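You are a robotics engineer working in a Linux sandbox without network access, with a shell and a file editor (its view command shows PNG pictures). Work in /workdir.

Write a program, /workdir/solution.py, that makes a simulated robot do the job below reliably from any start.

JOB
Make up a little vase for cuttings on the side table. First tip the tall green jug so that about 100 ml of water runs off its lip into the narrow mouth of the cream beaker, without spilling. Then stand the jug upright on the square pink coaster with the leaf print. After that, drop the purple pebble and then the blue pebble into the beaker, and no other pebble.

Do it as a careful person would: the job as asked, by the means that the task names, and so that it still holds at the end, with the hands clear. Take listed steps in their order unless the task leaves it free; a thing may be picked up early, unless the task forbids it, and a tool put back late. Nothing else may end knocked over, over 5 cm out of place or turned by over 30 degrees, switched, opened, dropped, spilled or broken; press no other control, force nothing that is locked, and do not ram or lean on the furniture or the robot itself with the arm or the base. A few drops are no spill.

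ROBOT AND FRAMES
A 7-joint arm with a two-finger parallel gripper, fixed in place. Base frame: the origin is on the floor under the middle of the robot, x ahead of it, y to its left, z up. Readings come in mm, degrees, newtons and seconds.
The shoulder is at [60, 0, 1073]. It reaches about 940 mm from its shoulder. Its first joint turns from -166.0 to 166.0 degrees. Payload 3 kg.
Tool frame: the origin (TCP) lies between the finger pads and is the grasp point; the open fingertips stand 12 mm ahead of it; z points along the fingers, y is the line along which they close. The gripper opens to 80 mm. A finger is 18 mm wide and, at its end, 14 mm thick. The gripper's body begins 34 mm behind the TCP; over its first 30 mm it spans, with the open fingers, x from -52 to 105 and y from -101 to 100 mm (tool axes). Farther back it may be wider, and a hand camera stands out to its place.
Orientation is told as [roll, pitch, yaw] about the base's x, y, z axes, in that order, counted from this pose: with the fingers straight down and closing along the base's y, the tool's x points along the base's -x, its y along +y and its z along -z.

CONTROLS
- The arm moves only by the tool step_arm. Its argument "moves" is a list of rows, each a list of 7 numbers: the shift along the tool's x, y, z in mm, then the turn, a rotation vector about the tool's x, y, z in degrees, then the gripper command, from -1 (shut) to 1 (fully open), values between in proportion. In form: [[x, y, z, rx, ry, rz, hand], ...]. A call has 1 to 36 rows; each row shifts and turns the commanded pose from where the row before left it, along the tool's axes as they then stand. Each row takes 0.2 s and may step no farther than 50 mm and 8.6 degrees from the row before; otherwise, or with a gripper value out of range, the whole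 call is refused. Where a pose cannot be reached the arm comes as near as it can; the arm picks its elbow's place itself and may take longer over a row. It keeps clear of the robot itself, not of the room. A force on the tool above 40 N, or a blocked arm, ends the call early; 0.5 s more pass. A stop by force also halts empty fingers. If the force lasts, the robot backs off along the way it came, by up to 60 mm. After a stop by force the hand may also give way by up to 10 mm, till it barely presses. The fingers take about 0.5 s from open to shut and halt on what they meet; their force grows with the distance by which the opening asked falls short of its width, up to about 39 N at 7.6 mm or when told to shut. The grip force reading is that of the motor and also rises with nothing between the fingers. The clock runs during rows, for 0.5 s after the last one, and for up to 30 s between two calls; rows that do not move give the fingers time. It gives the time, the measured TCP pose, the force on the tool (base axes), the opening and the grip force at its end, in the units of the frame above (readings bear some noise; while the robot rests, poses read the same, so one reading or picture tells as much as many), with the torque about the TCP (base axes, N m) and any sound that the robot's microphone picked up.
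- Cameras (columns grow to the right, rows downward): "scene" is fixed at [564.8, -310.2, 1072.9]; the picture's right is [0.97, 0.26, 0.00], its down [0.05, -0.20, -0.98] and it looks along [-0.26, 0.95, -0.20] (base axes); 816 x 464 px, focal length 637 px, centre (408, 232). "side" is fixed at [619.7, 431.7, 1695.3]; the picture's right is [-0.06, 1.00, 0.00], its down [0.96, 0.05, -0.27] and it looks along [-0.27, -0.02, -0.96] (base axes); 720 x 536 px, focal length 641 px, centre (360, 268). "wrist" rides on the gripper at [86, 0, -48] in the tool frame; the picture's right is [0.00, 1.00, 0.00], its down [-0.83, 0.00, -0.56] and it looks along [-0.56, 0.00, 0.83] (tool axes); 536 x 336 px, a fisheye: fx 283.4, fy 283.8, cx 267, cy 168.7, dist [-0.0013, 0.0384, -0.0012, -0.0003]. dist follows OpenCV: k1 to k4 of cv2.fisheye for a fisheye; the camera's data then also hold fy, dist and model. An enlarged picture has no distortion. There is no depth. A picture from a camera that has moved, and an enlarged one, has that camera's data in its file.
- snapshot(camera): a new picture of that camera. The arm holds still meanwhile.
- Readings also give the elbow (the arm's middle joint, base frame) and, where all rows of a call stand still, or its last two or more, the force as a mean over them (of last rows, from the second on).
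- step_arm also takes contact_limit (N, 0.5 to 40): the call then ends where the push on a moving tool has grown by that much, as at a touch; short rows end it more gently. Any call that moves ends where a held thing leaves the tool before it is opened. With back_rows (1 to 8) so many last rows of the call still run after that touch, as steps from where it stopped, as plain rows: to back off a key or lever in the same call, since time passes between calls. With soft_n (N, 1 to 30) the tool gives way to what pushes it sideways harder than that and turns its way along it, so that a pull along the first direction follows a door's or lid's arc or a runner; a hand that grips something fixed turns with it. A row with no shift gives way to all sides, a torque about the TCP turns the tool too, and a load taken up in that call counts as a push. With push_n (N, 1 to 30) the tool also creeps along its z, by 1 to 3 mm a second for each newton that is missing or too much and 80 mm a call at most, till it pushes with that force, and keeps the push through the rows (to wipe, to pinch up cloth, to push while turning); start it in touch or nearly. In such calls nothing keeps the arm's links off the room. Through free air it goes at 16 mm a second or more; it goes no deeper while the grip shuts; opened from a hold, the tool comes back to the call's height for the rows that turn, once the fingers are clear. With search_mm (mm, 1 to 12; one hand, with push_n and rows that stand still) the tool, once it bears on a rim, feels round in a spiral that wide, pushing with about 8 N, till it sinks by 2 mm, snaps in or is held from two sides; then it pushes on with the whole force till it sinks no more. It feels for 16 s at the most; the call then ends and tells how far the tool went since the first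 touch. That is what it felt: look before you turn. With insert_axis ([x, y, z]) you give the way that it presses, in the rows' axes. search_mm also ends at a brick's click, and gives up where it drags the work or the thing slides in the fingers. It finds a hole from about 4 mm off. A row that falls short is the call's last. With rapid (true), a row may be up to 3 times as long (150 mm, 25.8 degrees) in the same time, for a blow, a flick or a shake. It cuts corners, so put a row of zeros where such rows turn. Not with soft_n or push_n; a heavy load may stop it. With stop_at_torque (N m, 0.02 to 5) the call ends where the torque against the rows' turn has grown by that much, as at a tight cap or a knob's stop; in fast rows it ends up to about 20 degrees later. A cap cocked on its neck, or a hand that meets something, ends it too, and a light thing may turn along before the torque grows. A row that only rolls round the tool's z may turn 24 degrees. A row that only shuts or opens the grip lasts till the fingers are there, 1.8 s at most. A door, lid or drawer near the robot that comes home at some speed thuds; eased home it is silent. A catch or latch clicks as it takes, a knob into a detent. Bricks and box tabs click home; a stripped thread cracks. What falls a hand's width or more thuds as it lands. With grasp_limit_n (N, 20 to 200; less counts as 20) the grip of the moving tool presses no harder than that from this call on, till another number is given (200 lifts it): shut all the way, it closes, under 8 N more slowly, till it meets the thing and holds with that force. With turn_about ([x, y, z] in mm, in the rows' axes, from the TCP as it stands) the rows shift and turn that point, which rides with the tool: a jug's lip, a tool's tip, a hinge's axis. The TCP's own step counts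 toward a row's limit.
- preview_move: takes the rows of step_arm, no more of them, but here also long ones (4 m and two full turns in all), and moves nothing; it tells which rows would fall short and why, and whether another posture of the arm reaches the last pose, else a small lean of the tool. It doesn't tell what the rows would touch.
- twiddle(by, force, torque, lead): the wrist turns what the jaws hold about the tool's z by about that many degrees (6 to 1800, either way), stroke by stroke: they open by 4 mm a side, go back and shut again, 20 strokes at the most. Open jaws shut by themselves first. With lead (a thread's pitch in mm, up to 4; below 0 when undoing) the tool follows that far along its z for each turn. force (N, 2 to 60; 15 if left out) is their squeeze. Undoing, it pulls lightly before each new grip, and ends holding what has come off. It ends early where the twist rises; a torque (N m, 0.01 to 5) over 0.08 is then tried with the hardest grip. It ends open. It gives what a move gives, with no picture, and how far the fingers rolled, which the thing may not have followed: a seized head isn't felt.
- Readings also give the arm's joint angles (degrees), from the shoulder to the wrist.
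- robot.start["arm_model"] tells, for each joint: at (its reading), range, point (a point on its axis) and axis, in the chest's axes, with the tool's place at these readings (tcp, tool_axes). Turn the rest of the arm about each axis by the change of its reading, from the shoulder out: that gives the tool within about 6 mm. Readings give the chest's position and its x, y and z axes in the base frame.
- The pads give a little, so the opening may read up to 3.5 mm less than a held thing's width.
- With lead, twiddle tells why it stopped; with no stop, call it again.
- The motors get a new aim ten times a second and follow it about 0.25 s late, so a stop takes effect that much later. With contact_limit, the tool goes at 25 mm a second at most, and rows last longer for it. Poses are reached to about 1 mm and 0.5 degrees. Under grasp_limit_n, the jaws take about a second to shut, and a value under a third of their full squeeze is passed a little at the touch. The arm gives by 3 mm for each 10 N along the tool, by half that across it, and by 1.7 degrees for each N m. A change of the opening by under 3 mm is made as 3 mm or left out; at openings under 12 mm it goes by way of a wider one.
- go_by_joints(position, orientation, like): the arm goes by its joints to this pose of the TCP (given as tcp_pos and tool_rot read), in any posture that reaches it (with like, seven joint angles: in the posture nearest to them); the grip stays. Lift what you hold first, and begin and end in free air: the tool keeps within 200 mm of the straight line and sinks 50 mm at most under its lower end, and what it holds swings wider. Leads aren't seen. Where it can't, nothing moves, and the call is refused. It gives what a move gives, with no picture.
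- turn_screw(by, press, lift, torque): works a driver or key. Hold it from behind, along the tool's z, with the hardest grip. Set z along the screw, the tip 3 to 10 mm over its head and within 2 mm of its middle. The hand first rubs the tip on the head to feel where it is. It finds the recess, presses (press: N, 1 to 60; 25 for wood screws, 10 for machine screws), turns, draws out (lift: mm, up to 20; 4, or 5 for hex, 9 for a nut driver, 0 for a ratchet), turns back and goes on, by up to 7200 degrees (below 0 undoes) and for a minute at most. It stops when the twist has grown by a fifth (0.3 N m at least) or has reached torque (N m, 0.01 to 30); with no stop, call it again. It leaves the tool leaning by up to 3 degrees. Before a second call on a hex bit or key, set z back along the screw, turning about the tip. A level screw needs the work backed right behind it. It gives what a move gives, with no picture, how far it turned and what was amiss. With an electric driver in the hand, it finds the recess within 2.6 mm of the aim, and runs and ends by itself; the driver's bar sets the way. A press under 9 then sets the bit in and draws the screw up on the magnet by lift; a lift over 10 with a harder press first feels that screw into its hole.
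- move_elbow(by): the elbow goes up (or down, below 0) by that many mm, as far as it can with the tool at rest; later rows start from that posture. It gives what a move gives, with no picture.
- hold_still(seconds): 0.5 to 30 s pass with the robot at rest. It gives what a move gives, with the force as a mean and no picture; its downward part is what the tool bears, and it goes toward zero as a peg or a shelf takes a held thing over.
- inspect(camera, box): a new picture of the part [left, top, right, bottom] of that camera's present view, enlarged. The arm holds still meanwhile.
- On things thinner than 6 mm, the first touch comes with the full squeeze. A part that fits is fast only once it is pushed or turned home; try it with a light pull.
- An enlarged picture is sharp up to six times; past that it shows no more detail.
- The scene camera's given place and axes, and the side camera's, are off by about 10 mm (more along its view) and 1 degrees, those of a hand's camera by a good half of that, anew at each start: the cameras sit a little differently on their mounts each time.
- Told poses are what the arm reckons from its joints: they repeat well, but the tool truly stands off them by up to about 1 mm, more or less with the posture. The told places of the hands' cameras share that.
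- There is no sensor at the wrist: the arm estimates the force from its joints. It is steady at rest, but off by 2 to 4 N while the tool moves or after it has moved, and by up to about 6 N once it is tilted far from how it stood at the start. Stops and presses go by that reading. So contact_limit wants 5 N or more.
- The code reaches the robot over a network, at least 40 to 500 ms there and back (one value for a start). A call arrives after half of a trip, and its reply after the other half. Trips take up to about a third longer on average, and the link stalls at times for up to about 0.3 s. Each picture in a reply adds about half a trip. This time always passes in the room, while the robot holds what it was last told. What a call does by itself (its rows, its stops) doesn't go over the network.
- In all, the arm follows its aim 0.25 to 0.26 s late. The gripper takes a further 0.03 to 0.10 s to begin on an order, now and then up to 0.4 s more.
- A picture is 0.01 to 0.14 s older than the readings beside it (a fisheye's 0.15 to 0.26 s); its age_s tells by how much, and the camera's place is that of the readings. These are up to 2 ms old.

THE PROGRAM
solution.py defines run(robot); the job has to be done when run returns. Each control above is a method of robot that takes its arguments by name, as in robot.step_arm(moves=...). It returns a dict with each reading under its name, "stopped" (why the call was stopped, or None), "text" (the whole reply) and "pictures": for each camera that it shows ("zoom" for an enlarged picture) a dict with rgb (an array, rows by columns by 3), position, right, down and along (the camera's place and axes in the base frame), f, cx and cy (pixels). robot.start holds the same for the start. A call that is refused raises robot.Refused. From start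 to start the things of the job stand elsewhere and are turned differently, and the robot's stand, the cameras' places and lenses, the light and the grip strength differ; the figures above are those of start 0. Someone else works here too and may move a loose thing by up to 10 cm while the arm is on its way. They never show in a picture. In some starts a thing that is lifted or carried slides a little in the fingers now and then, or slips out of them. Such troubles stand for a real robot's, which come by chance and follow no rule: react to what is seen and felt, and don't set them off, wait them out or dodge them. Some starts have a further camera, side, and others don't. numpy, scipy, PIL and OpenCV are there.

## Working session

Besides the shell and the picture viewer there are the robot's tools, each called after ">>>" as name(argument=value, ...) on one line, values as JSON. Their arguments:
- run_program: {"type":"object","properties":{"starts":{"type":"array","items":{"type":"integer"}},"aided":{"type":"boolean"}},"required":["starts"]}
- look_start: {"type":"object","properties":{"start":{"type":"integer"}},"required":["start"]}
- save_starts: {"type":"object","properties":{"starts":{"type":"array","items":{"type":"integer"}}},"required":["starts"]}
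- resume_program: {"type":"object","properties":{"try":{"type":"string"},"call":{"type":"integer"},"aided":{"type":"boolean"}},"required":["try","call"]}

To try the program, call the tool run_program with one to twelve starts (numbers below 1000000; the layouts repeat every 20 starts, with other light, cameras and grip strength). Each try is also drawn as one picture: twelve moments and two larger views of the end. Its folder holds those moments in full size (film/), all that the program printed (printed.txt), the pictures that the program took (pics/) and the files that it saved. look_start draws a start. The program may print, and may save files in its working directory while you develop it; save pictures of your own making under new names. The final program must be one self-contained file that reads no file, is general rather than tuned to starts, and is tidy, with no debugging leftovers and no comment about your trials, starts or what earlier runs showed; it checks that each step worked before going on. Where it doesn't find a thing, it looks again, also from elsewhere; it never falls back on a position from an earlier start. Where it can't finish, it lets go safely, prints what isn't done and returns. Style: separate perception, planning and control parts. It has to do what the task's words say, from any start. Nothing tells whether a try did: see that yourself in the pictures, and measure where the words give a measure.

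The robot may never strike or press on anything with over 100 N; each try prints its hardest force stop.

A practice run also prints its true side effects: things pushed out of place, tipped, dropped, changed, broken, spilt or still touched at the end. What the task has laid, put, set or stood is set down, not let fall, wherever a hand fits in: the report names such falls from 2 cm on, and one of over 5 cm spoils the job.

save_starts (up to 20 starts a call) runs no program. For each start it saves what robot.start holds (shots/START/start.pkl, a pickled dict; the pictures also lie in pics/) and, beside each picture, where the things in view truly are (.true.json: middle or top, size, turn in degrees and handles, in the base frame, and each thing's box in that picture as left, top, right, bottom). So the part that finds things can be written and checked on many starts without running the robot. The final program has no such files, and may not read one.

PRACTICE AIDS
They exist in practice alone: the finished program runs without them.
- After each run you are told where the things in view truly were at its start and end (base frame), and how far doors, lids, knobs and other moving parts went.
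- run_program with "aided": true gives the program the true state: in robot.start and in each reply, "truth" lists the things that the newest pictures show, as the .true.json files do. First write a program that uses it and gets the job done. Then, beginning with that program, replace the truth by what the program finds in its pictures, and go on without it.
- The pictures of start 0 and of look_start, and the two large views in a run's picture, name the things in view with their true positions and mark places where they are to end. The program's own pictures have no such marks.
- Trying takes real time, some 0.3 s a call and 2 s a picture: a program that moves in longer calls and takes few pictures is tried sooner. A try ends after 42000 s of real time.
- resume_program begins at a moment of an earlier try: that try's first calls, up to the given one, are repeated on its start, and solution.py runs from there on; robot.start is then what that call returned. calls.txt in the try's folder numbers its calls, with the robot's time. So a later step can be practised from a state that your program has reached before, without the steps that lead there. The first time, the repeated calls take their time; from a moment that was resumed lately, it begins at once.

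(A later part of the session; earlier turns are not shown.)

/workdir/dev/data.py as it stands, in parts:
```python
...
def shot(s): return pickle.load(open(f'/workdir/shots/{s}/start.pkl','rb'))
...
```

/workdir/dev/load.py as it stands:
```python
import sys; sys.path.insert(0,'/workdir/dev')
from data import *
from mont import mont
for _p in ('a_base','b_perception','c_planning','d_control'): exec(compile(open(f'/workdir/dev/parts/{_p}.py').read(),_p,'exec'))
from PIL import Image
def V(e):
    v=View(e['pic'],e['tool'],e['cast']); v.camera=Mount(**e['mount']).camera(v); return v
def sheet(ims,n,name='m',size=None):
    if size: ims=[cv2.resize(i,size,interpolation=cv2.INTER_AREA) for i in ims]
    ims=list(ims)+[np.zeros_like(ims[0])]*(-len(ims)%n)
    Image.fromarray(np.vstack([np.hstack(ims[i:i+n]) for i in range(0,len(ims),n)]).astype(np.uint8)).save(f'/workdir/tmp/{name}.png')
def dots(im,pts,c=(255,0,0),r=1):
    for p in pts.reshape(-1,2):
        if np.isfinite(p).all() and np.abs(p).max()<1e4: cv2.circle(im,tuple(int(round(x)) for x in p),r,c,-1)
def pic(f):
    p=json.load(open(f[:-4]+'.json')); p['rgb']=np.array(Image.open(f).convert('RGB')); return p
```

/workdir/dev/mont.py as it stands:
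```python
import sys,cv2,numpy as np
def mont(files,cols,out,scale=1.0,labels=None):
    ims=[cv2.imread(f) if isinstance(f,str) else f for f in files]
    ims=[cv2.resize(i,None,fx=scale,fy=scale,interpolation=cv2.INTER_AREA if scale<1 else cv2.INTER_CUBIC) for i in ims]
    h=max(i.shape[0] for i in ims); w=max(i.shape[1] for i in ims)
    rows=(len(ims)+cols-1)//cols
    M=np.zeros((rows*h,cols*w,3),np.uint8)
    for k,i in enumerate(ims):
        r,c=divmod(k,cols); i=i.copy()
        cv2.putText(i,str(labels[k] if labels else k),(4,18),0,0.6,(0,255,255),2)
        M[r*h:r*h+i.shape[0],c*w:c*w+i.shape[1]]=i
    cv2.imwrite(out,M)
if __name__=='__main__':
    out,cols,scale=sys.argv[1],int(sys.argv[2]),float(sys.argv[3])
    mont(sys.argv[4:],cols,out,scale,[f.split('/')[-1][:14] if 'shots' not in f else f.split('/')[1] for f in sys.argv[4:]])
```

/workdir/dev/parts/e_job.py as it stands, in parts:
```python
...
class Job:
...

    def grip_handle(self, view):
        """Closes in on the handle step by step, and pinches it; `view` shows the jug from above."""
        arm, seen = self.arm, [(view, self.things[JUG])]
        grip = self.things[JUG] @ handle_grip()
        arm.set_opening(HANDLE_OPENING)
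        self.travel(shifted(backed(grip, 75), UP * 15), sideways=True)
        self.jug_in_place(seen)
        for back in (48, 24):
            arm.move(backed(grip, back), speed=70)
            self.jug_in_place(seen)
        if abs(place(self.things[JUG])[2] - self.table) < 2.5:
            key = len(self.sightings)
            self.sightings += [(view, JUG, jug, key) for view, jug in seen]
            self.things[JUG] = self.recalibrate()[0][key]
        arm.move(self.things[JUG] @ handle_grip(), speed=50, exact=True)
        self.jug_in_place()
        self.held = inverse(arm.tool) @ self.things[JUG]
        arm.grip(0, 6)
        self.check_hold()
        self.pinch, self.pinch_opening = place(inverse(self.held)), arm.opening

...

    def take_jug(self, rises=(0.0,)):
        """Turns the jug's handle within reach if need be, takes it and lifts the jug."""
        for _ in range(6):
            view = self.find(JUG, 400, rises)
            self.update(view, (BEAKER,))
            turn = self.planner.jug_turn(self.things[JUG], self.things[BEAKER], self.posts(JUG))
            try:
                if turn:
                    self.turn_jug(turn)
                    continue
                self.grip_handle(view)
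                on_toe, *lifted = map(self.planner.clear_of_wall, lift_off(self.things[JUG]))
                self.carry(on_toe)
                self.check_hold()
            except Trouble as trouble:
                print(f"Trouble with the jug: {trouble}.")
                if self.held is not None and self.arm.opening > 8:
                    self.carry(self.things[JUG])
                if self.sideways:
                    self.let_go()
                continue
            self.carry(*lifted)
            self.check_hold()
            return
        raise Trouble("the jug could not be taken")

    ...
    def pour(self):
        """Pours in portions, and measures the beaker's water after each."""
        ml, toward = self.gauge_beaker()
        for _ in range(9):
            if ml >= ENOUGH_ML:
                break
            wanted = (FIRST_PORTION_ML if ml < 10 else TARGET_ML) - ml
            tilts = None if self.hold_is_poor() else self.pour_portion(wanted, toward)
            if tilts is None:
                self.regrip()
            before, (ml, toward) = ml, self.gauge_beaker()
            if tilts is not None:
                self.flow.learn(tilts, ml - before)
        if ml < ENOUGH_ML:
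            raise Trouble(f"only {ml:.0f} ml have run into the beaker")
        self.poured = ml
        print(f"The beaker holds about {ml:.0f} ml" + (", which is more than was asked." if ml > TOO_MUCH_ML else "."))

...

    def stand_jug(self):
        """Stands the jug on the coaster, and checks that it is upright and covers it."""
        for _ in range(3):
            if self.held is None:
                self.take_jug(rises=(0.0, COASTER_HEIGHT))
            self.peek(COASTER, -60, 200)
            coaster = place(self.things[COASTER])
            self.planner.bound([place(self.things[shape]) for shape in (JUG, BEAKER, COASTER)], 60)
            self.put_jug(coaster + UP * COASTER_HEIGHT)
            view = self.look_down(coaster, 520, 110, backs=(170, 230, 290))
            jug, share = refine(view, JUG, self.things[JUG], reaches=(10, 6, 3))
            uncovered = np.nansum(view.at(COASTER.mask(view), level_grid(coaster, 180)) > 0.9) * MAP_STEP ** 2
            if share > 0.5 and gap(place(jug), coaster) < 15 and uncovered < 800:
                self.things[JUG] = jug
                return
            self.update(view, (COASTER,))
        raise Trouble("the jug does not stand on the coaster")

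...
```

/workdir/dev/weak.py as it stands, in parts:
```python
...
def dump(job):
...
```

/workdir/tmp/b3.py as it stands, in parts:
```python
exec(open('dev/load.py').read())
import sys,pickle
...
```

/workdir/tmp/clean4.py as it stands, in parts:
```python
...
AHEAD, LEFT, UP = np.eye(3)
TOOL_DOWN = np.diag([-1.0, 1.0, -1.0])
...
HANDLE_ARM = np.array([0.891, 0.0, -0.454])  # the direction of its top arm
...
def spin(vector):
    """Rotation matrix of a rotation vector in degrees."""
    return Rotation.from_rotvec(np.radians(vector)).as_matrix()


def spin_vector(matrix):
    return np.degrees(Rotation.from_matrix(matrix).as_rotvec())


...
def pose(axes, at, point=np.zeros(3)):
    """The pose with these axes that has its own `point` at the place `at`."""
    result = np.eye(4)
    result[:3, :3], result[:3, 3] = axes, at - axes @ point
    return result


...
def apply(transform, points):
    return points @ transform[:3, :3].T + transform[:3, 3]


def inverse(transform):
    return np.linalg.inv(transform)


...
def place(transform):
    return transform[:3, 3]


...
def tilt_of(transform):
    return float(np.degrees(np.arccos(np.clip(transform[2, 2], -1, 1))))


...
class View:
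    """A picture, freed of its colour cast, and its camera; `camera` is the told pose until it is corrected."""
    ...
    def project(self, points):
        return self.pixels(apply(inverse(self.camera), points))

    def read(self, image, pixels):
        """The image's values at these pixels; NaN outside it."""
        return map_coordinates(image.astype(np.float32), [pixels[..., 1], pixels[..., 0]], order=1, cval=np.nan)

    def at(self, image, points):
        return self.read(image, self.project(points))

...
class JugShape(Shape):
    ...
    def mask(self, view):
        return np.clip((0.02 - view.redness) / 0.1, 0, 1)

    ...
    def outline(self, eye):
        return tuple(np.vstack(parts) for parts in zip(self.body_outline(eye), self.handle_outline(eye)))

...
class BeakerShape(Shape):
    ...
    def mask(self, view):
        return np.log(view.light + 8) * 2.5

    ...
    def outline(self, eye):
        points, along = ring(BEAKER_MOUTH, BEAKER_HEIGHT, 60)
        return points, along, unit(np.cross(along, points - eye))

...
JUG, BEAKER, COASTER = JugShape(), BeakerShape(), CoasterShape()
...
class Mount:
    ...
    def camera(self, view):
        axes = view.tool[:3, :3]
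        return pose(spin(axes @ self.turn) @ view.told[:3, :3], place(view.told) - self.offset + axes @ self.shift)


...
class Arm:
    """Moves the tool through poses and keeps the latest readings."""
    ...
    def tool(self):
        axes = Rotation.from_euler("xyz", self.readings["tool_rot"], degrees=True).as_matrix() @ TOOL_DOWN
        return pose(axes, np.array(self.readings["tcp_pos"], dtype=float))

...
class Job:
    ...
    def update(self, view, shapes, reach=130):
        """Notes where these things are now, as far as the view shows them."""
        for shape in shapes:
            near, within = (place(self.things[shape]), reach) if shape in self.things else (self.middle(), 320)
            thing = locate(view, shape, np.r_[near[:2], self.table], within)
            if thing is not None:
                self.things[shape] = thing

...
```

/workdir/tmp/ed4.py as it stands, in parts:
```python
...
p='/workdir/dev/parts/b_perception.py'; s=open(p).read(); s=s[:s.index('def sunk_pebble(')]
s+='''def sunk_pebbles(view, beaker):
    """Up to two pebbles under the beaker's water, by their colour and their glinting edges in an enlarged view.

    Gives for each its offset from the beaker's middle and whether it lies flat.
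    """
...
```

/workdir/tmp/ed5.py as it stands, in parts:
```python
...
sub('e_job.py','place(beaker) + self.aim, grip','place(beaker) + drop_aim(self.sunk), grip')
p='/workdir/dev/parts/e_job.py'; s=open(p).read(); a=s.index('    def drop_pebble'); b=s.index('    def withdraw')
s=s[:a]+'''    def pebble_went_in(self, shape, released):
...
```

View /workdir/tmp/m.png

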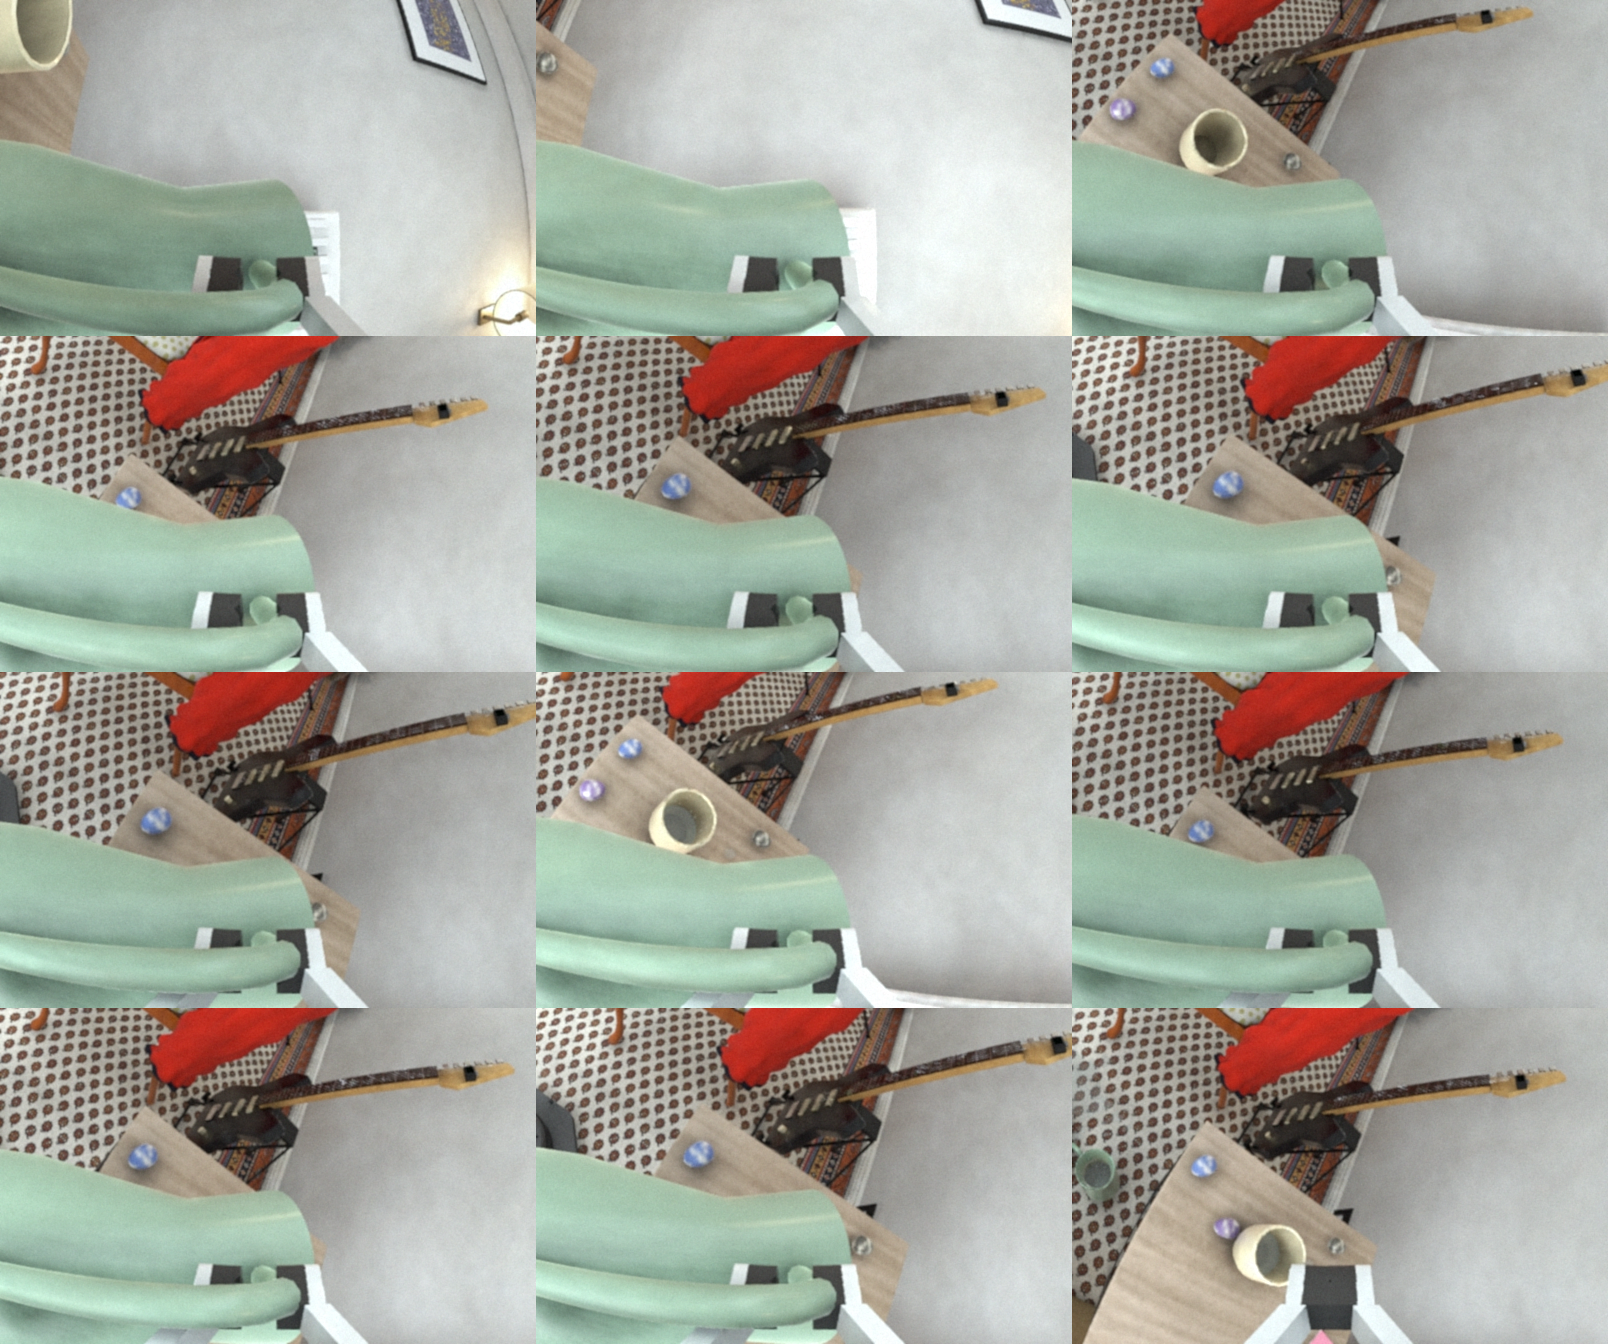

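View /workdir/runs/156_start720/film.png

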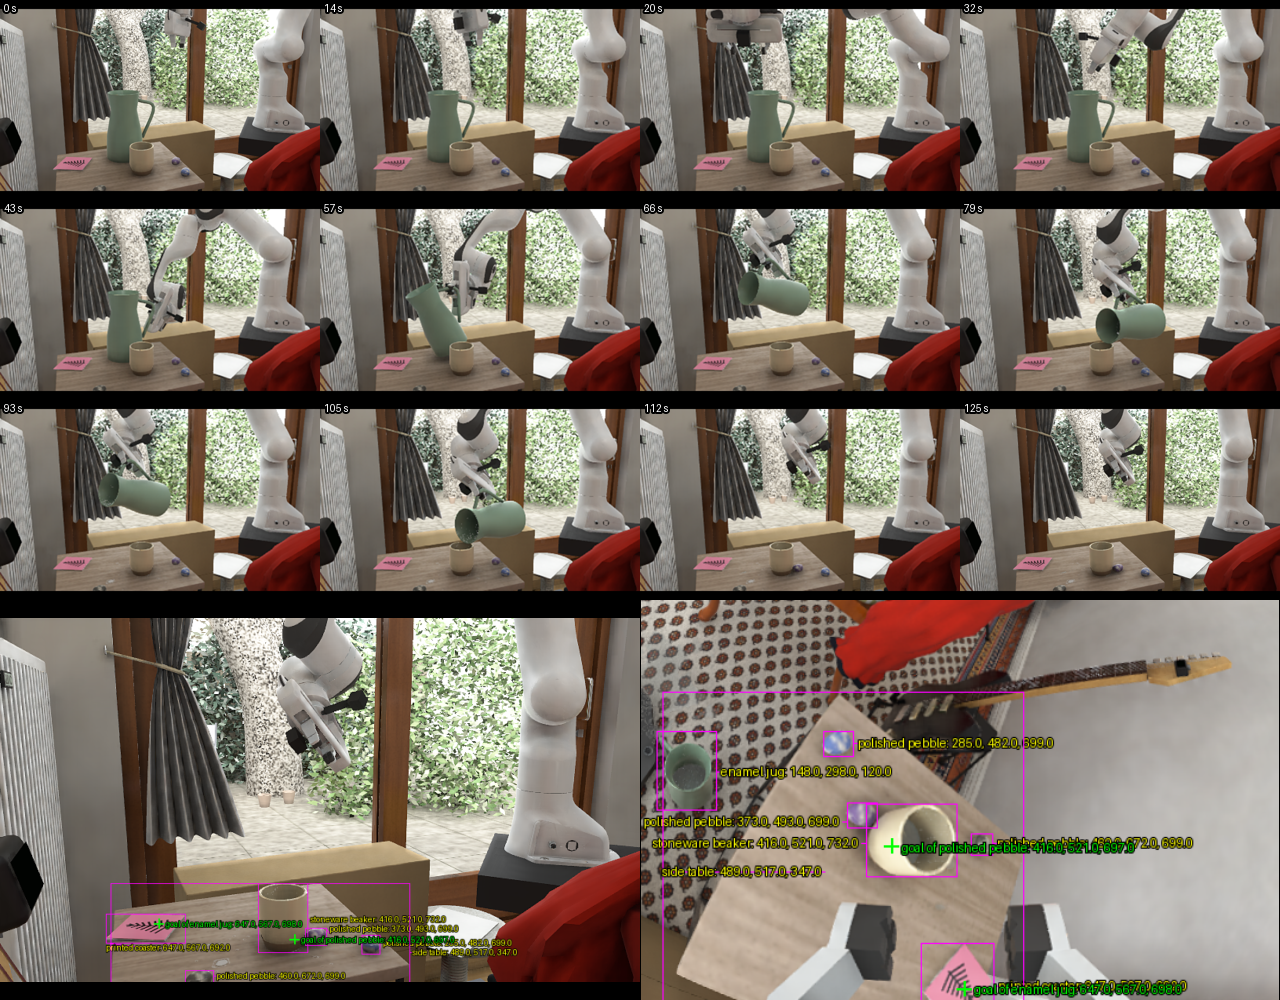

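>>> save_starts(starts=[712,713,714,715,716,717,718,719,720,721,722,723])

```text
shots/712: start.pkl, pics/000_scene.true.json, pics/000_wrist.true.json, pics/000_side.true.json
shots/713: start.pkl, pics/000_scene.true.json, pics/000_wrist.true.json, pics/000_side.true.json
shots/714: start.pkl, pics/000_scene.true.json, pics/000_wrist.true.json, pics/000_side.true.json
shots/715: start.pkl, pics/000_scene.true.json, pics/000_wrist.true.json, pics/000_side.true.json
shots/716: start.pkl, pics/000_scene.true.json, pics/000_wrist.true.json, pics/000_side.true.json
shots/717: start.pkl, pics/000_scene.true.json, pics/000_wrist.true.json, pics/000_side.true.json
shots/718: start.pkl, pics/000_scene.true.json, pics/000_wrist.true.json, pics/000_side.true.json
shots/719: start.pkl, pics/000_scene.true.json, pics/000_wrist.true.json, pics/000_side.true.json
shots/720: start.pkl, pics/000_scene.true.json, pics/000_wrist.true.json, pics/000_side.true.json
shots/721: start.pkl, pics/000_scene.true.json, pics/000_wrist.true.json, pics/000_side.true.json
shots/722: start.pkl, pics/000_scene.true.json, pics/000_wrist.true.json, pics/000_side.true.json
shots/723: start.pkl, pics/000_scene.true.json, pics/000_wrist.true.json, pics/000_side.true.json
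```

```bash
cd /workdir && cat > dev/replay.py <<'EOF'
exec(open('dev/load.py').read())
exec(compile(open('dev/parts/e_job.py').read(),'e_job','exec'))
class End(BaseException): pass
class Fake:
    class Refused(Exception): pass
    def __init__(s,d):
        s.start=shot(int(d.split('start')[1])); s.fs=[f for f in sorted(glob.glob(d+'/pics/*.png')) if '/000_' not in f]; s.i=0
        s.cam=inverse(Arm(s).tool)@View(s.start['pictures']['wrist']).camera; s.tool=Arm(s).tool; s.op=80.; s.job=None
    def rd(s):
        return dict(tcp_pos=place(s.tool).tolist(),tool_rot=Rotation.from_matrix(s.tool[:3,:3]@TOOL_DOWN.T).as_euler('xyz',degrees=True).tolist(),opening=s.op,stopped=None,gripper_force=30.)
    def step_arm(s,moves,**k):
        for m in moves: s.tool=s.tool@pose(spin(np.array(m[3:6])),np.array(m[:3]))
        c=moves[-1][6]; s.op=(12. if s.job.sideways else 27.) if c<-.9 else min(70.,(c+1)*40)
        return s.rd()
    def go_by_joints(s,position,orientation,like):
        s.tool=pose(Rotation.from_euler('xyz',orientation,degrees=True).as_matrix()@TOOL_DOWN,np.array(position)); return s.rd()
    def hold_still(s,seconds):
        if s.i>=len(s.fs): raise End
        s.tool=View(pic(s.fs[s.i])).camera@inverse(s.cam); return s.rd()
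    def snapshot(s,camera,box=None):
        f=s.fs[s.i]; s.i+=1; key='zoom' if box else camera
        if key not in f: print('OUT OF STEP',f); raise End
        return dict(pictures={key:pic(f)})
    inspect=snapshot
def replay(d,steps=('survey','take_jug','pour','stand_jug')):
    r=Fake(d); r.job=job=Job(r)
    try:
        for n in steps: getattr(job,n)() if isinstance(n,str) else n(job)
    except (End,Trouble) as e: print('end',e)
    return job
EOF
cat > tmp/h1.py <<'EOF'
exec(open('dev/replay.py').read())
_c=Job.check_hold; H={}
def ch(s):
    v=_c(s)
    if s.pinch is None or sys._getframe(1).f_code.co_name=='grip_handle': s.h0=s.held
    rel=inverse(s.h0)@s.held; sh=place(inverse(s.held))-place(inverse(s.h0))
    H.setdefault(D,[]).append([int(s.arm.robot.fs[s.arm.robot.i-1][-13:-10]),tilt_of(s.arm.tool@s.held),sh@HANDLE_ARM,sh@LEFT,*spin_vector(rel[:3,:3])]); return v
Job.check_hold=ch
for D in sys.argv[2:]:
    j=replay(D); print(D,'left',j.flow and round(j.flow.ml))
pickle.dump(H,open(sys.argv[1],'wb'))
EOF
(python3 tmp/h1.py tmp/ha.pkl runs/156_start7* > tmp/ha.txt 2>&1 &); time python3 tmp/h1.py tmp/hb.pkl runs/152_start* > tmp/hb.txt 2>&1; sleep 20; cat tmp/ha.txt tmp/hb.txt | tr '\n' ';' | sed 's/The beaker holds about//g; s/runs.15._start//g'; python3 - <<'EOF'
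import pickle,numpy as np
np.set_printoptions(precision=1,suppress=True,linewidth=200)
H={**pickle.load(open('tmp/ha.pkl','rb')),**pickle.load(open('tmp/hb.pkl','rb'))}
print(); print(np.array(H['runs/156_start720']))
for d,h in H.items():
    h=np.array(h); p=h[h[:,1]>70]; print(d[-5:],len(h),p[0,2:],p[-1,2:],'last',h[-1,2:])
EOF
```

```text
 101 ml.;712 left 141; 108 ml.;713 left 163; 101 ml.;714 left 112; 100 ml.;715 left 144; 95 ml.;716 left 124; 101 ml.;717 left 130; 93 ml.;718 left 126; 104 ml.;719 left 160;end the jug is not safely in the hand;720 left 148; 104 ml.;721 left 173; 99 ml.;722 left 156; 100 ml.;723 left 125; 101 ml.;1002 left 120; 96 ml.;1050 left 119; 92 ml.;1059 left 124;The jug has slid in the fingers; taking it anew.;The jug has slid in the fingers; taking it anew.;OUT OF STEP 1065/pics/167_zoom.png;end ;1065 left 200; 103 ml.;1071 left 172; 104 ml.;1072 left 139; 93 ml.;1088 left 125; 103 ml.;1100 left 103; 104 ml.;1103 left 124; 99 ml.;1104 left 182; 106 ml.;1116 left 138; 100 ml.;704 left 155;
[[54.   0.2  0.   0.   0.   0.   0. ]
 [57.  14.2 -0.4 -0.1  0.1 -0.1 -0.1]
 [62.  30.3  0.3 -0.1  0.  -0.2 -0.1]
 [66.  73.6  0.4 -0.   0.1  0.3 -0.1]
 [71.  74.3  0.5 -0.1  0.1  0.5 -0.1]
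 [74.  74.1 -0.2 -0.1  0.   0.4 -0.2]
 [78.  82.7  0.4 -0.3  0.3  0.9 -0.2]
 [82.  81.1  2.4 -2.3  0.6  1.  -1.1]
 [87.  74.5  3.1 -1.3 -0.   0.7 -0.6]
 [92.  74.2  2.8 -0.8 -0.4  0.7 -0.5]
 [95.  74.1  3.1 -0.6 -0.5  0.6 -0.4]
 [99.  85.5  3.6 -0.2 -0.8  1.3 -0.3]]
rt712 17 [-0.1  0.1 -0.   0.7  0. ] [ 1.  -1.   0.7  1.7 -0.4] last [ 0.4 -1.2  0.2 -1.5 -0.4]
rt713 17 [-2.7 -0.2  0.1 -0.2 -0.1] [-2.1 -0.5  0.5  0.  -0.4] last [-2.1 -0.4  0.4 -0.8 -0.4]
rt714 17 [0.9 0.3 0.3 0.4 0. ] [-0.3 -0.1  1.   0.3 -0.4] last [ 0.2 -0.   0.8 -0.4 -0.5]
rt715 17 [-0.2 -0.2  0.2  0.2 -0.1] [-0.2 -1.5  0.7  0.3 -0.8] last [-1.4 -5.9 -0.7 -0.7 -2.7]
rt716 17 [-0.3  0.7 -1.6  0.1  0.2] [-0.2 -0.1 -0.7  0.3 -0.4] last [-0.3 -0.3 -0.1 -0.5 -0.6]
rt717 17 [0.6 0.2 0.1 0.1 0. ] [-0.5 -0.1  0.1  0.2 -0.3] last [ 0.6  0.1  0.1 -0.4 -0.3]
rt718 17 [-0.5  0.   0.2  0.1 -0. ] [ 0.5 -0.   0.4  0.3 -0.2] last [ 1.2 -0.   0.2 -0.1 -0.2]
rt719 17 [-1.  -0.3  0.6  0.5 -0.2] [ 0.6 -0.7 -0.7  1.8 -0.5] last [-5.  -0.6 -0.4 -0.8 -0.4]
rt720 12 [ 0.4 -0.   0.1  0.3 -0.1] [ 3.6 -0.2 -0.8  1.3 -0.3] last [ 3.6 -0.2 -0.8  1.3 -0.3]
rt721 17 [-1.7  0.  -0.1  0.  -0. ] [ 0.3 -1.   1.2  0.6 -0.5] last [ 0.4 -1.1  0.9 -0.7 -0.6]
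rt722 17 [ 0.2 -0.   0.2  0.4 -0.1] [ 0.3 -0.7  0.6  0.7 -0.2] last [ 2.3 -0.5  0.4 -0.3 -0.1]
rt723 17 [-0.5  0.   0.   0.1  0. ] [ 0.9 -0.4  0.6  0.4 -0.2] last [ 0.8 -0.5  0.4 -0.3 -0.2]
t1002 17 [-1.2 -0.1  0.1 -0.3 -0.1] [-0.7 -0.7  1.  -0.2 -0.4] last [-0.4 -0.5  0.7 -1.  -0.4]
t1050 17 [ 0.7 -0.2 -0.2  0.4 -0.1] [-2.5 -0.4  0.2  0.1 -0.2] last [-0.8 -0.3  0.2 -0.6 -0.1]
t1059 17 [-0.6  0.1 -0.1 -0.1  0. ] [-0.4 -0.1  0.2  0.3 -0. ] last [ 0.1 -0.1  0.1 -0.4  0. ]
t1065 20 [0.9 0.2 0.  0.3 0. ] [ 2.8 -0.1 -0.2  0.9 -0.2] last [ 2.8 -0.1 -0.2  0.9 -0.2]
t1071 17 [-0.4  0.1  0.2  0.5 -0. ] [-0.1 -0.5  0.7  0.7 -0.3] last [-0.1 -0.4  0.3 -0.5 -0.3]
t1072 17 [0.2 0.2 0.3 0.4 0. ] [ 0.6 -0.8  1.5  0.3 -0.4] last [ 1.2 -0.9  1.4 -0.2 -0.4]
t1088 17 [-1.  -0.2  0.1  0.4 -0.1] [-0.1 -1.   0.2  2.4 -0.3] last [ 0.4 -1.4 -0.3 -1.4 -0.5]
t1100 17 [-7.3  0.2  0.3 -0.1  0.1] [-5.9 -2.4  5.3  0.8 -0.5] last [-5.6 -3.1  3.8 -0.1 -0.4]
t1103 17 [-1.5 -0.1  0.2  0.1 -0.1] [-1.6 -1.   2.2  0.2 -0.7] last [ 0.1 -0.9  1.9 -0.5 -0.7]
t1104 17 [1.1 0.2 0.1 0.2 0.1] [ 1.3 -0.4  0.9  0.6 -0.5] last [ 0.9 -0.4  0.7 -0.5 -0.5]
t1116 17 [ 0.4 -0.2  0.1  0.3 -0. ] [-0.1 -0.5  0.5  0.3 -0.3] last [ 0.9 -0.4  0.4 -0.5 -0.2]
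rt704 17 [-0.5 -0.   0.   0.5 -0.1] [-0.5 -0.1  0.4  0.6 -0.3] last [-0.1 -0.   0.3 -0.2 -0.4]
real	1m3.289s
user	1m1.377s
sys	0m0.647s
```

```bash
cd /workdir; cat > tmp/h2.py <<'EOF'
exec(open('dev/replay.py').read())
_h=held_jug; S={}
def held_jug(view,held):
    r=_h(view,held); S.setdefault(D,[]).append((int(JR.fs[JR.i-1][-13:-10]),view.rgb.astype(np.uint8),{k:v for k,v in vars(view).items() if k in('camera','tool','focal','centre','fisheye')},held,*r,sys._getframe(2).f_code.co_name)); return r
_i=Fake.__init__
def ii(s,d):
    global JR; JR=s; _i(s,d)
Fake.__init__=ii
for D in sys.argv[2:]: replay(D)
pickle.dump(S,open(sys.argv[1],'wb'))
EOF
(python3 tmp/h2.py tmp/ha.pkl runs/156_start7* > tmp/ha.txt 2>&1 &); python3 tmp/h2.py tmp/hb.pkl runs/152_start* > tmp/hb.txt 2>&1; sleep 15
cat > tmp/h3.py <<'EOF'
exec(open('dev/load.py').read())
S={int(d.split('start')[1]):v for f in ('ha','hb') for d,v in pickle.load(open(f'tmp/{f}.pkl','rb')).items()}
def mk(e):
    v=View(dict(rgb=e[1],right=[1,0,0],down=[0,1,0],along=[0,0,1],position=[0,0,0],f=1,cx=0,cy=0)); vars(v).update(e[2]); return v
def over(v,held):
    j=v.tool@held; p=JUG.outline(apply(inverse(j),place(v.camera)))[0]
    im=cv2.resize(v.rgb[130:,:400],None,fx=2,fy=2); dots(im,(v.project(apply(j,p))-[0,130])*2+.5,r=2); return im
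EOF
python3 - <<'EOF'
exec(open('tmp/h3.py').read())
print([(e[0],round(e[5],2)) for e in S[720]])
for s in S: print(s,np.array([e[5]*100 for e in S[s]]).round().astype(int))
sheet([over(mk(e),e[4]) for e in [S[720][6],S[720][7],S[720][11],S[1100][8],S[715][-1],S[1065][8]]],2)
EOF
```

```text
[(54, np.float64(0.79)), (57, np.float64(0.85)), (62, np.float64(0.85)), (66, np.float64(0.85)), (71, np.float64(0.84)), (74, np.float64(0.85)), (78, np.float64(0.82)), (82, np.float64(0.83)), (87, np.float64(0.85)), (92, np.float64(0.83)), (95, np.float64(0.84)), (99, np.float64(0.84)), (104, np.float64(0.11))]
712 [83 83 83 80 80 74 80 77 84 75 72 74 82 82 84 83 83]
713 [83 83 81 88 88 82 88 88 86 86 86 88 86 86 88 88 84]
714 [82 80 85 82 78 75 87 83 83 82 83 85 85 84 80 84 83]
715 [82 85 90 91 89 86 87 87 89 88 88 88 85 89 89 89 88]
716 [84 85 85 85 83 79 82 83 86 81 81 81 83 86 86 87 81]
717 [88 88 87 88 82 87 80 78 87 82 87 87 88 87 87 87 87]
718 [83 85 87 87 80 82 75 84 87 77 82 87 77 87 85 77 87]
719 [76 85 85 81 83 82 82 80 85 80 80 80 80 86 85 86 68]
720 [79 85 85 85 84 85 82 83 85 83 84 84 11]
721 [70 76 85 84 79 80 85 75 82 82 80 76 82 82 84 84 82]
722 [85 84 87 84 82 82 77 82 85 80 82 80 84 85 85 83 82]
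723 [72 70 87 85 77 76 76 71 85 77 74 79 76 84 84 87 85]
1002 [83 85 88 86 83 81 86 85 87 83 81 83 87 86 85 86 88]
1050 [71 80 79 70 81 80 81 82 79 79 75 84 85 75 84 79 85]
1059 [85 84 85 85 84 84 84 84 85 84 86 81 83 85 85 85 85]
1065 [88 84 86 84 81 79 82 77 88 78 88 88 88 86 86 86 82 78 79 77]
1071 [85 87 85 87 85 84 87 87 87 85 85 85 85 87 85 85 85]
1072 [88 86 85 83 80 71 73 75 85 81 88 78 80 83 88 88 81]
1088 [85 87 87 87 82 80 89 84 90 87 87 85 84 89 89 88 84]
1100 [83 87 87 87 84 87 84 84 87 84 84 85 85 85 81 86 86]
1103 [72 72 88 78 71 67 66 63 84 76 71 76 67 77 86 84 76]
1104 [75 83 79 82 75 67 67 75 86 81 75 75 79 86 84 83 85]
1116 [84 85 80 80 79 80 80 82 83 81 80 84 81 83 85 84 86]
704 [85 88 90 85 85 80 81 80 85 85 78 81 85 85 83 86 90]
```

View /workdir/tmp/m.png

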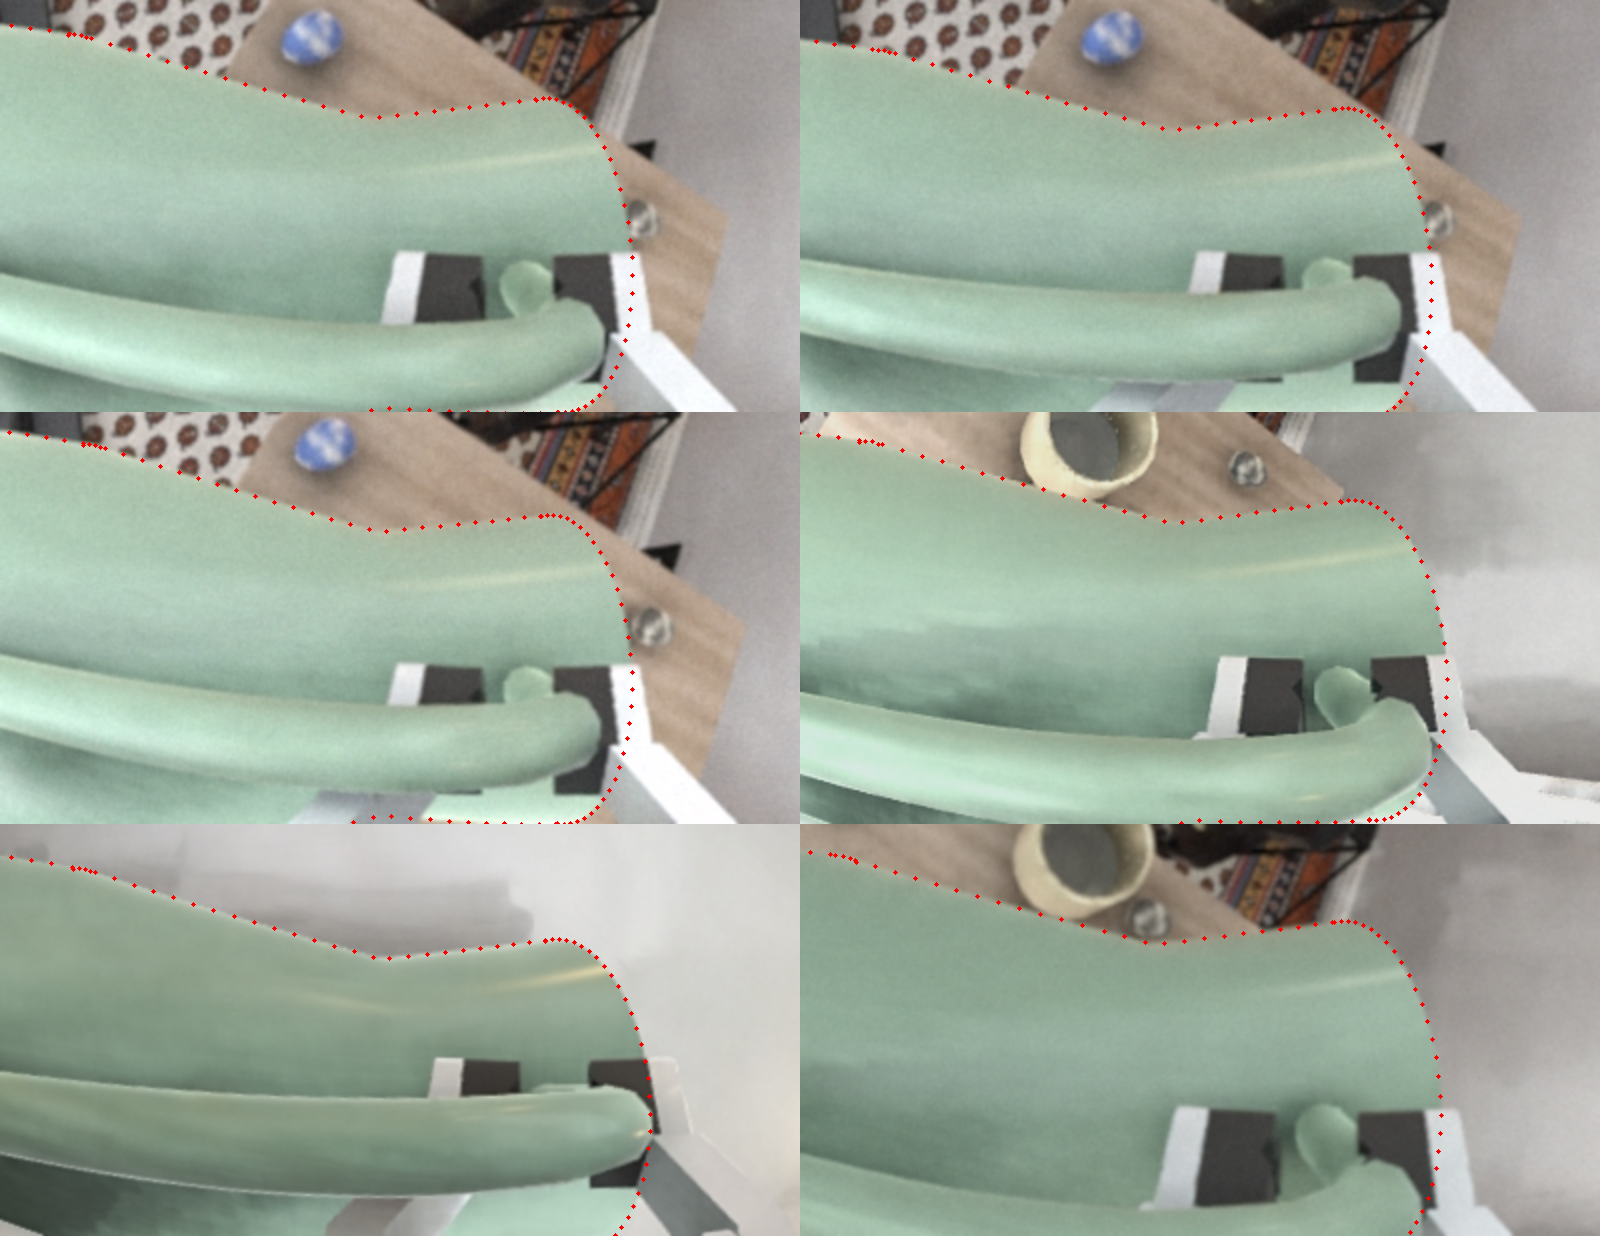

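```bash
cd /workdir; ls -d runs/*/dev.pkl | cut -c6-8 | uniq -c | tr '\n' ' '; cat >> tmp/h3.py <<'EOF'
def bare_tip(view, opening):
    points = np.array([[[9, -opening / 2 - out, z] for out in range(4, 11)] for z in np.arange(20, -20, -0.1)])
    bare = view.at(JUG.mask(view), apply(view.tool, points)).mean(axis=1) < 0.5
    return 0.1 * np.r_[bare[bare.argmax():], False].argmin(), 20-0.1*bare.argmax()
EOF
python3 - <<'EOF'
exec(open('tmp/h3.py').read())
for s in S:
    b=np.array([bare_tip(mk(e),12) for e in S[s]]); print(s,b[:,0],b[:,1].min().round(1),b[:,1].max().round(1))
EOF
```

```text
      1 024       1 025      10 026      12 031      12 032       1 033       1 047       1 048       1 049       1 050       1 051       1 052       1 053      11 054      11 055       1 100      12 101       1 108       1 109       1 110       1 111       1 112       1 113       1 114       1 115       1 116       1 117       1 118       1 119       1 120       1 121       1 122       1 123       1 124       1 125       1 126       1 127       1 128       1 129       1 130       1 131       1 132       1 133       1 134       1 135       1 136       1 137       1 138       1 139       1 140       1 141 712 [13.7 13.6 13.3 13.5 13.2 13.2 13.2 13.  12.9 13.1 13.  13.1 13.2 12.9 12.9 13.  13.2] 9.3 9.5
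713 [14.9 14.7 14.6 14.1 14.1 14.3 13.9 14.1 13.9 13.9 13.8 13.8 14.  14.  14.3 14.  14.6] 9.4 9.7
714 [14.9 14.8 14.6 14.6 14.7 14.7 14.6 14.7 14.6 14.9 14.7 14.8 14.7 14.4 14.5 14.8 15.1] 9.0 9.3
715 [12.5 12.4 12.  11.6 11.6 11.6 11.6 11.5 11.3 11.4 11.4 11.3 11.3 11.3 11.4  8.6  7.5] 8.6 8.9
716 [12.2 12.1 11.8 11.2 11.4 11.4 11.1 11.  11.1 11.2 10.8 11.2 11.1 11.2 11.4 11.  11.5] 9.3 9.6
717 [14.2 14.2 13.9 13.6 13.7 13.8 14.1 13.8 13.7 13.4 13.7 14.1 13.6 13.5 12.8 13.4 13.9] 7.7 8.2
718 [15.7 15.9 15.7 16.  16.7 16.7 16.7 16.7 15.5 16.5 16.6 15.3 16.6 15.6 15.4 15.6 16.1] 8.8 9.3
719 [15.5 15.4 15.1 14.8 14.9 15.  14.9 14.5 14.4 14.3 14.6 14.6 14.4 14.3 14.7 14.6 17.8] 9.3 9.7
720 [13.5 13.7 13.1 12.7 12.6 12.2 12.6  7.3  7.1  6.9  6.9  7.2 39.3] 8.0 20.0
721 [13.9 13.8 13.5 13.2 12.9 13.2 13.  13.1 12.9 13.  12.8 13.  13.  12.8 13.  13.1 13.4] 8.6 8.8
722 [14.1 13.6 13.6 12.7 13.7 12.7 12.2 12.7 12.4 13.2 13.4 13.4 13.3 13.6 12.8 13.3 13.8] 7.3 8.0
723 [14.1 14.  13.8 13.5 13.5 13.6 13.7 13.7 13.3 13.5 13.5 13.8 13.6 13.3 13.3 13.2 13.8] 7.5 7.8
1002 [15.9 15.5 15.3 15.1 15.1 15.2 16.3 16.2 14.9 15.5 15.2 15.3 15.1 15.1 15.  15.1 15.5] 8.1 8.4
1050 [13.4 13.1 13.  12.6 12.6 12.7 12.4 12.6 12.5 12.6 12.6 12.4 12.6 12.6 12.7 13.  13.4] 7.9 8.4
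1059 [15.  14.8 14.6 14.5 14.5 14.4 14.5 14.6 14.4 14.5 14.4 14.6 14.7 14.4 14.5 14.5 14.9] 9.4 9.8
1065 [14.8 14.7 14.4 14.5 14.7 14.7 14.4 14.3 14.3 14.5 14.4 14.6 15.9 16.2 15.5 16.1 16.7 16.5 16.2 16.2] 10.9 11.5
1071 [16.5 16.3 15.7 15.9 14.9 15.  15.6 15.6 15.4 14.7 15.6 15.4 15.5 15.7 15.5 15.4 15.6] 8.6 8.9
1072 [15.7 17.5 17.2 15.8 14.2 14.4 14.6 12.6 15.3 14.9 14.2 15.  18.7 17.2 14.9 15.4 17.4] 7.2 7.7
1088 [15.7 15.8 15.4 15.2 15.2 15.3 15.  14.9 14.5 15.  14.9 15.  14.9 14.5 14.5 14.6 14.9] 8.4 8.7
1100 [12.6 13.5 14.5 14.7 14.5 14.5 14.6 14.6 14.5 14.2 14.4 14.7 14.7 14.6 14.3 14.5 14.9] 8.7 9.1
1103 [16.8 16.7 16.2 16.2 16.8 17.  16.7 16.7 16.6 15.5 17.1 17.  16.7 16.2 16.1 16.2 16.5] 9.3 9.5
1104 [13.4 13.3 12.9 12.8 12.8 12.3 12.7 12.8 12.8 12.5 12.8 12.3 12.5 12.1 12.5 12.5 12.7] 9.2 9.6
1116 [13.2 13.  12.6 12.2 12.2 12.1 12.3 12.  12.1 12.  12.1 12.5 12.4 11.9 12.4 12.4 12.7] 9.1 9.7
704 [14.6 14.6 14.4 14.3 14.3 14.3 14.2 14.2 14.2 14.2 14.2 14.2 14.1 14.1 14.1 14.1 14.3] 8.1 8.2
```

```bash
cd /workdir && python3 - <<'EOF'
exec(open('tmp/h3.py').read())
for pat in ('031*','032*','054*','055*','101*'):
    for d in sorted(glob.glob('runs/'+pat)):
        try: L,N=pickle.load(open(d+'/dev.pkl','rb'))
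        except Exception as e: continue
        E=[e for e in L if 'check_hold' in e['tag']]
        b=np.array([bare_tip(V(e),e['opening'])[0] for e in E]); op=np.array([e['opening'] for e in E])
        rg=any('regrip' in e['tag'] for e in E)
        if b.min()<10.5 or rg or op.min()<8:
            print(d[5:],'F%d'%E[0]['force'],' '.join(('|' if 'grip_handle' in e['tag'] else '')+('r' if 'regrip/put' in e['tag'] else '')+('%.0f'%x if o>8 else 'X')+('^' if o>13.5 else '') for e,x,o in zip(E,b,op)))
        else: print(d[5:],'F%d %.0f-%.0f'%(E[0]['force'],b[0],b.min()),end='; ')
EOF
```

```text
031_start0 F19 18-17; 031_start1 F21 |15 15 15 14 14 13 13 12 13 12 12 12 12^ 11^ 10^ 10^ 10^ 10^ 10^ 10^ 9 10
031_start10 F19 |16 16 16 14 7^ 8^ 19^ 18^ 15^ 14^ 18^ 19^ 12^ 18^ 16^ 15 18
031_start12 F21 18-15; 031_start14 F16 |11 6 1 1 0 0 0 0 2 3 10 14
031_start15 F21 |15 14 13 1 0 0 1 1 0 0 0 1 2 0 9 14 15
031_start17 F19 17-15; 031_start19 F17 16-15; 031_start2 F19 16-15; 031_start5 F19 |15 15 15 14 6 14 6 10 14 14^ 14 14
031_start6 F20 |15 14 14 2 0 1 0 0 3 1 1 0 0 3 14 15 15
031_start8 F17 14-13; 032_start0 F19 |16 16 13 12 r12 r14^ |15 15 16 16 16 16 16 16 15 15 16 16 15 15 15 16 16
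032_start1 F20 |12 12 12 11 11 11 11 11 11 10 10 11 11 10 10 11 12
032_start15 F20 15-14; 032_start23 F21 |17 16 16 10 10 10 10 9 9 6 6 7
032_start24 F16 |16 15 15 15 15 14 14 14 14^ r14 r15 |15 15 15 15 14 14 14 14 14 14 14 15
032_start27 F19 15-13; 032_start29 F18 |14 14 11 9 9 9 9 9 9 9 9 9 9 9 8 3 4
032_start31 F16 14-12; 032_start32 F16 16-14; 032_start33 F18 |16 15 15 11 13 14 14 12^ 11^ r14 r14 |16 16 16 15 9 13 16 16 14 15 15
032_start36 F18 |14 15 15 15 14 14 14^ r14 r16 |13 13 13 0 0^ X
032_start38 F19 |14 14 13 13 13 13 13 12 12 13 13 12^ r13 r13 |14 14 14 14 14 14 14 14 14 14 16
054_start40 F32 15-14; 054_start43 F21 16-12; 054_start44 F36 15-14; 054_start45 F24 16-15; 054_start47 F24 16-15; 054_start48 F40 15-14; 054_start49 F37 16-15; 054_start51 F33 13-12; Traceback (most recent call last):
  File "<stdin>", line 9, in <module>
    return umr_minimum(a, axis, None, out, keepdims, initial, where)
ValueError: zero-size array to reduction operation minimum which has no identity
```

```bash
cd /workdir && python3 - <<'EOF'
exec(open('tmp/h3.py').read())
ims=[]
for pat in ('054*start5[6-9]','055*','101*'):
    for d in sorted(glob.glob('runs/'+pat)):
        try: L,N=pickle.load(open(d+'/dev.pkl','rb'))
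        except Exception as e: continue
        E=[e for e in L if 'check_hold' in e['tag']]
        b=np.array([bare_tip(V(e),e['opening'])[0] for e in E]); op=np.array([e['opening'] for e in E])
        rg=any('regrip' in e['tag'] for e in E)
        if b.min()<10.5 or rg or op.min()<8:
            print(d[5:],'F%d'%E[0]['force'],' '.join(('|' if 'grip_handle' in e['tag'] else '')+('r' if 'regrip/put' in e['tag'] else '')+('%.0f'%x if o>8 else 'X')+('^' if o>13.5 else '') for e,x,o in zip(E,b,op)))
        else: print(d[5:],'F%d %.0f-%.0f'%(E[0]['force'],b[0],b.min()),end='; ')
for d,idx in (('031_start14',(0,3)),('031_start15',(4,)),('031_start6',(4,)),('031_start5',(4,)),('032_start23',(3,10)),('032_start29',(3,15)),('032_start36',(11,12,13))):
    E=[e for e in pickle.load(open('runs/'+d+'/dev.pkl','rb'))[0] if 'check_hold' in e['tag']]
    for i in idx: ims.append(V(E[i]).rgb[190:,120:400])
sheet(ims,3,size=(532,277))
EOF
```

```text
054_start57 F28 16-14; 054_start58 F25 14-13; 055_start301 F35 15-14; 055_start302 F21 16-14; 055_start306 F44 14-13; 055_start312 F24 12-11; 055_start313 F37 14-13; 055_start314 F42 13-12; 055_start315 F25 |14 14 14 13 14 14 14 13 14 13 8 r8 r9 |13 13 13 12 12 10 10 10 10 10 8 8
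055_start316 F30 17-16; 055_start319 F21 |15 15 15 13 r13 r22^ 22^
055_start323 F45 14-14; 055_start331 F44 15-14; 101_start400 F28 16-15; 101_start402 F27 15-14; 101_start404 F21 13-11; 101_start405 F44 14-14; 101_start406 F36 14-13; 101_start407 F30 14-13; 101_start408 F24 12-11; 101_start409 F31 13-12; 101_start410 F32 12-11; 101_start417 F37 15-14; 101_start418 F22 17-16; 101_start419 F41 15-15; 
```

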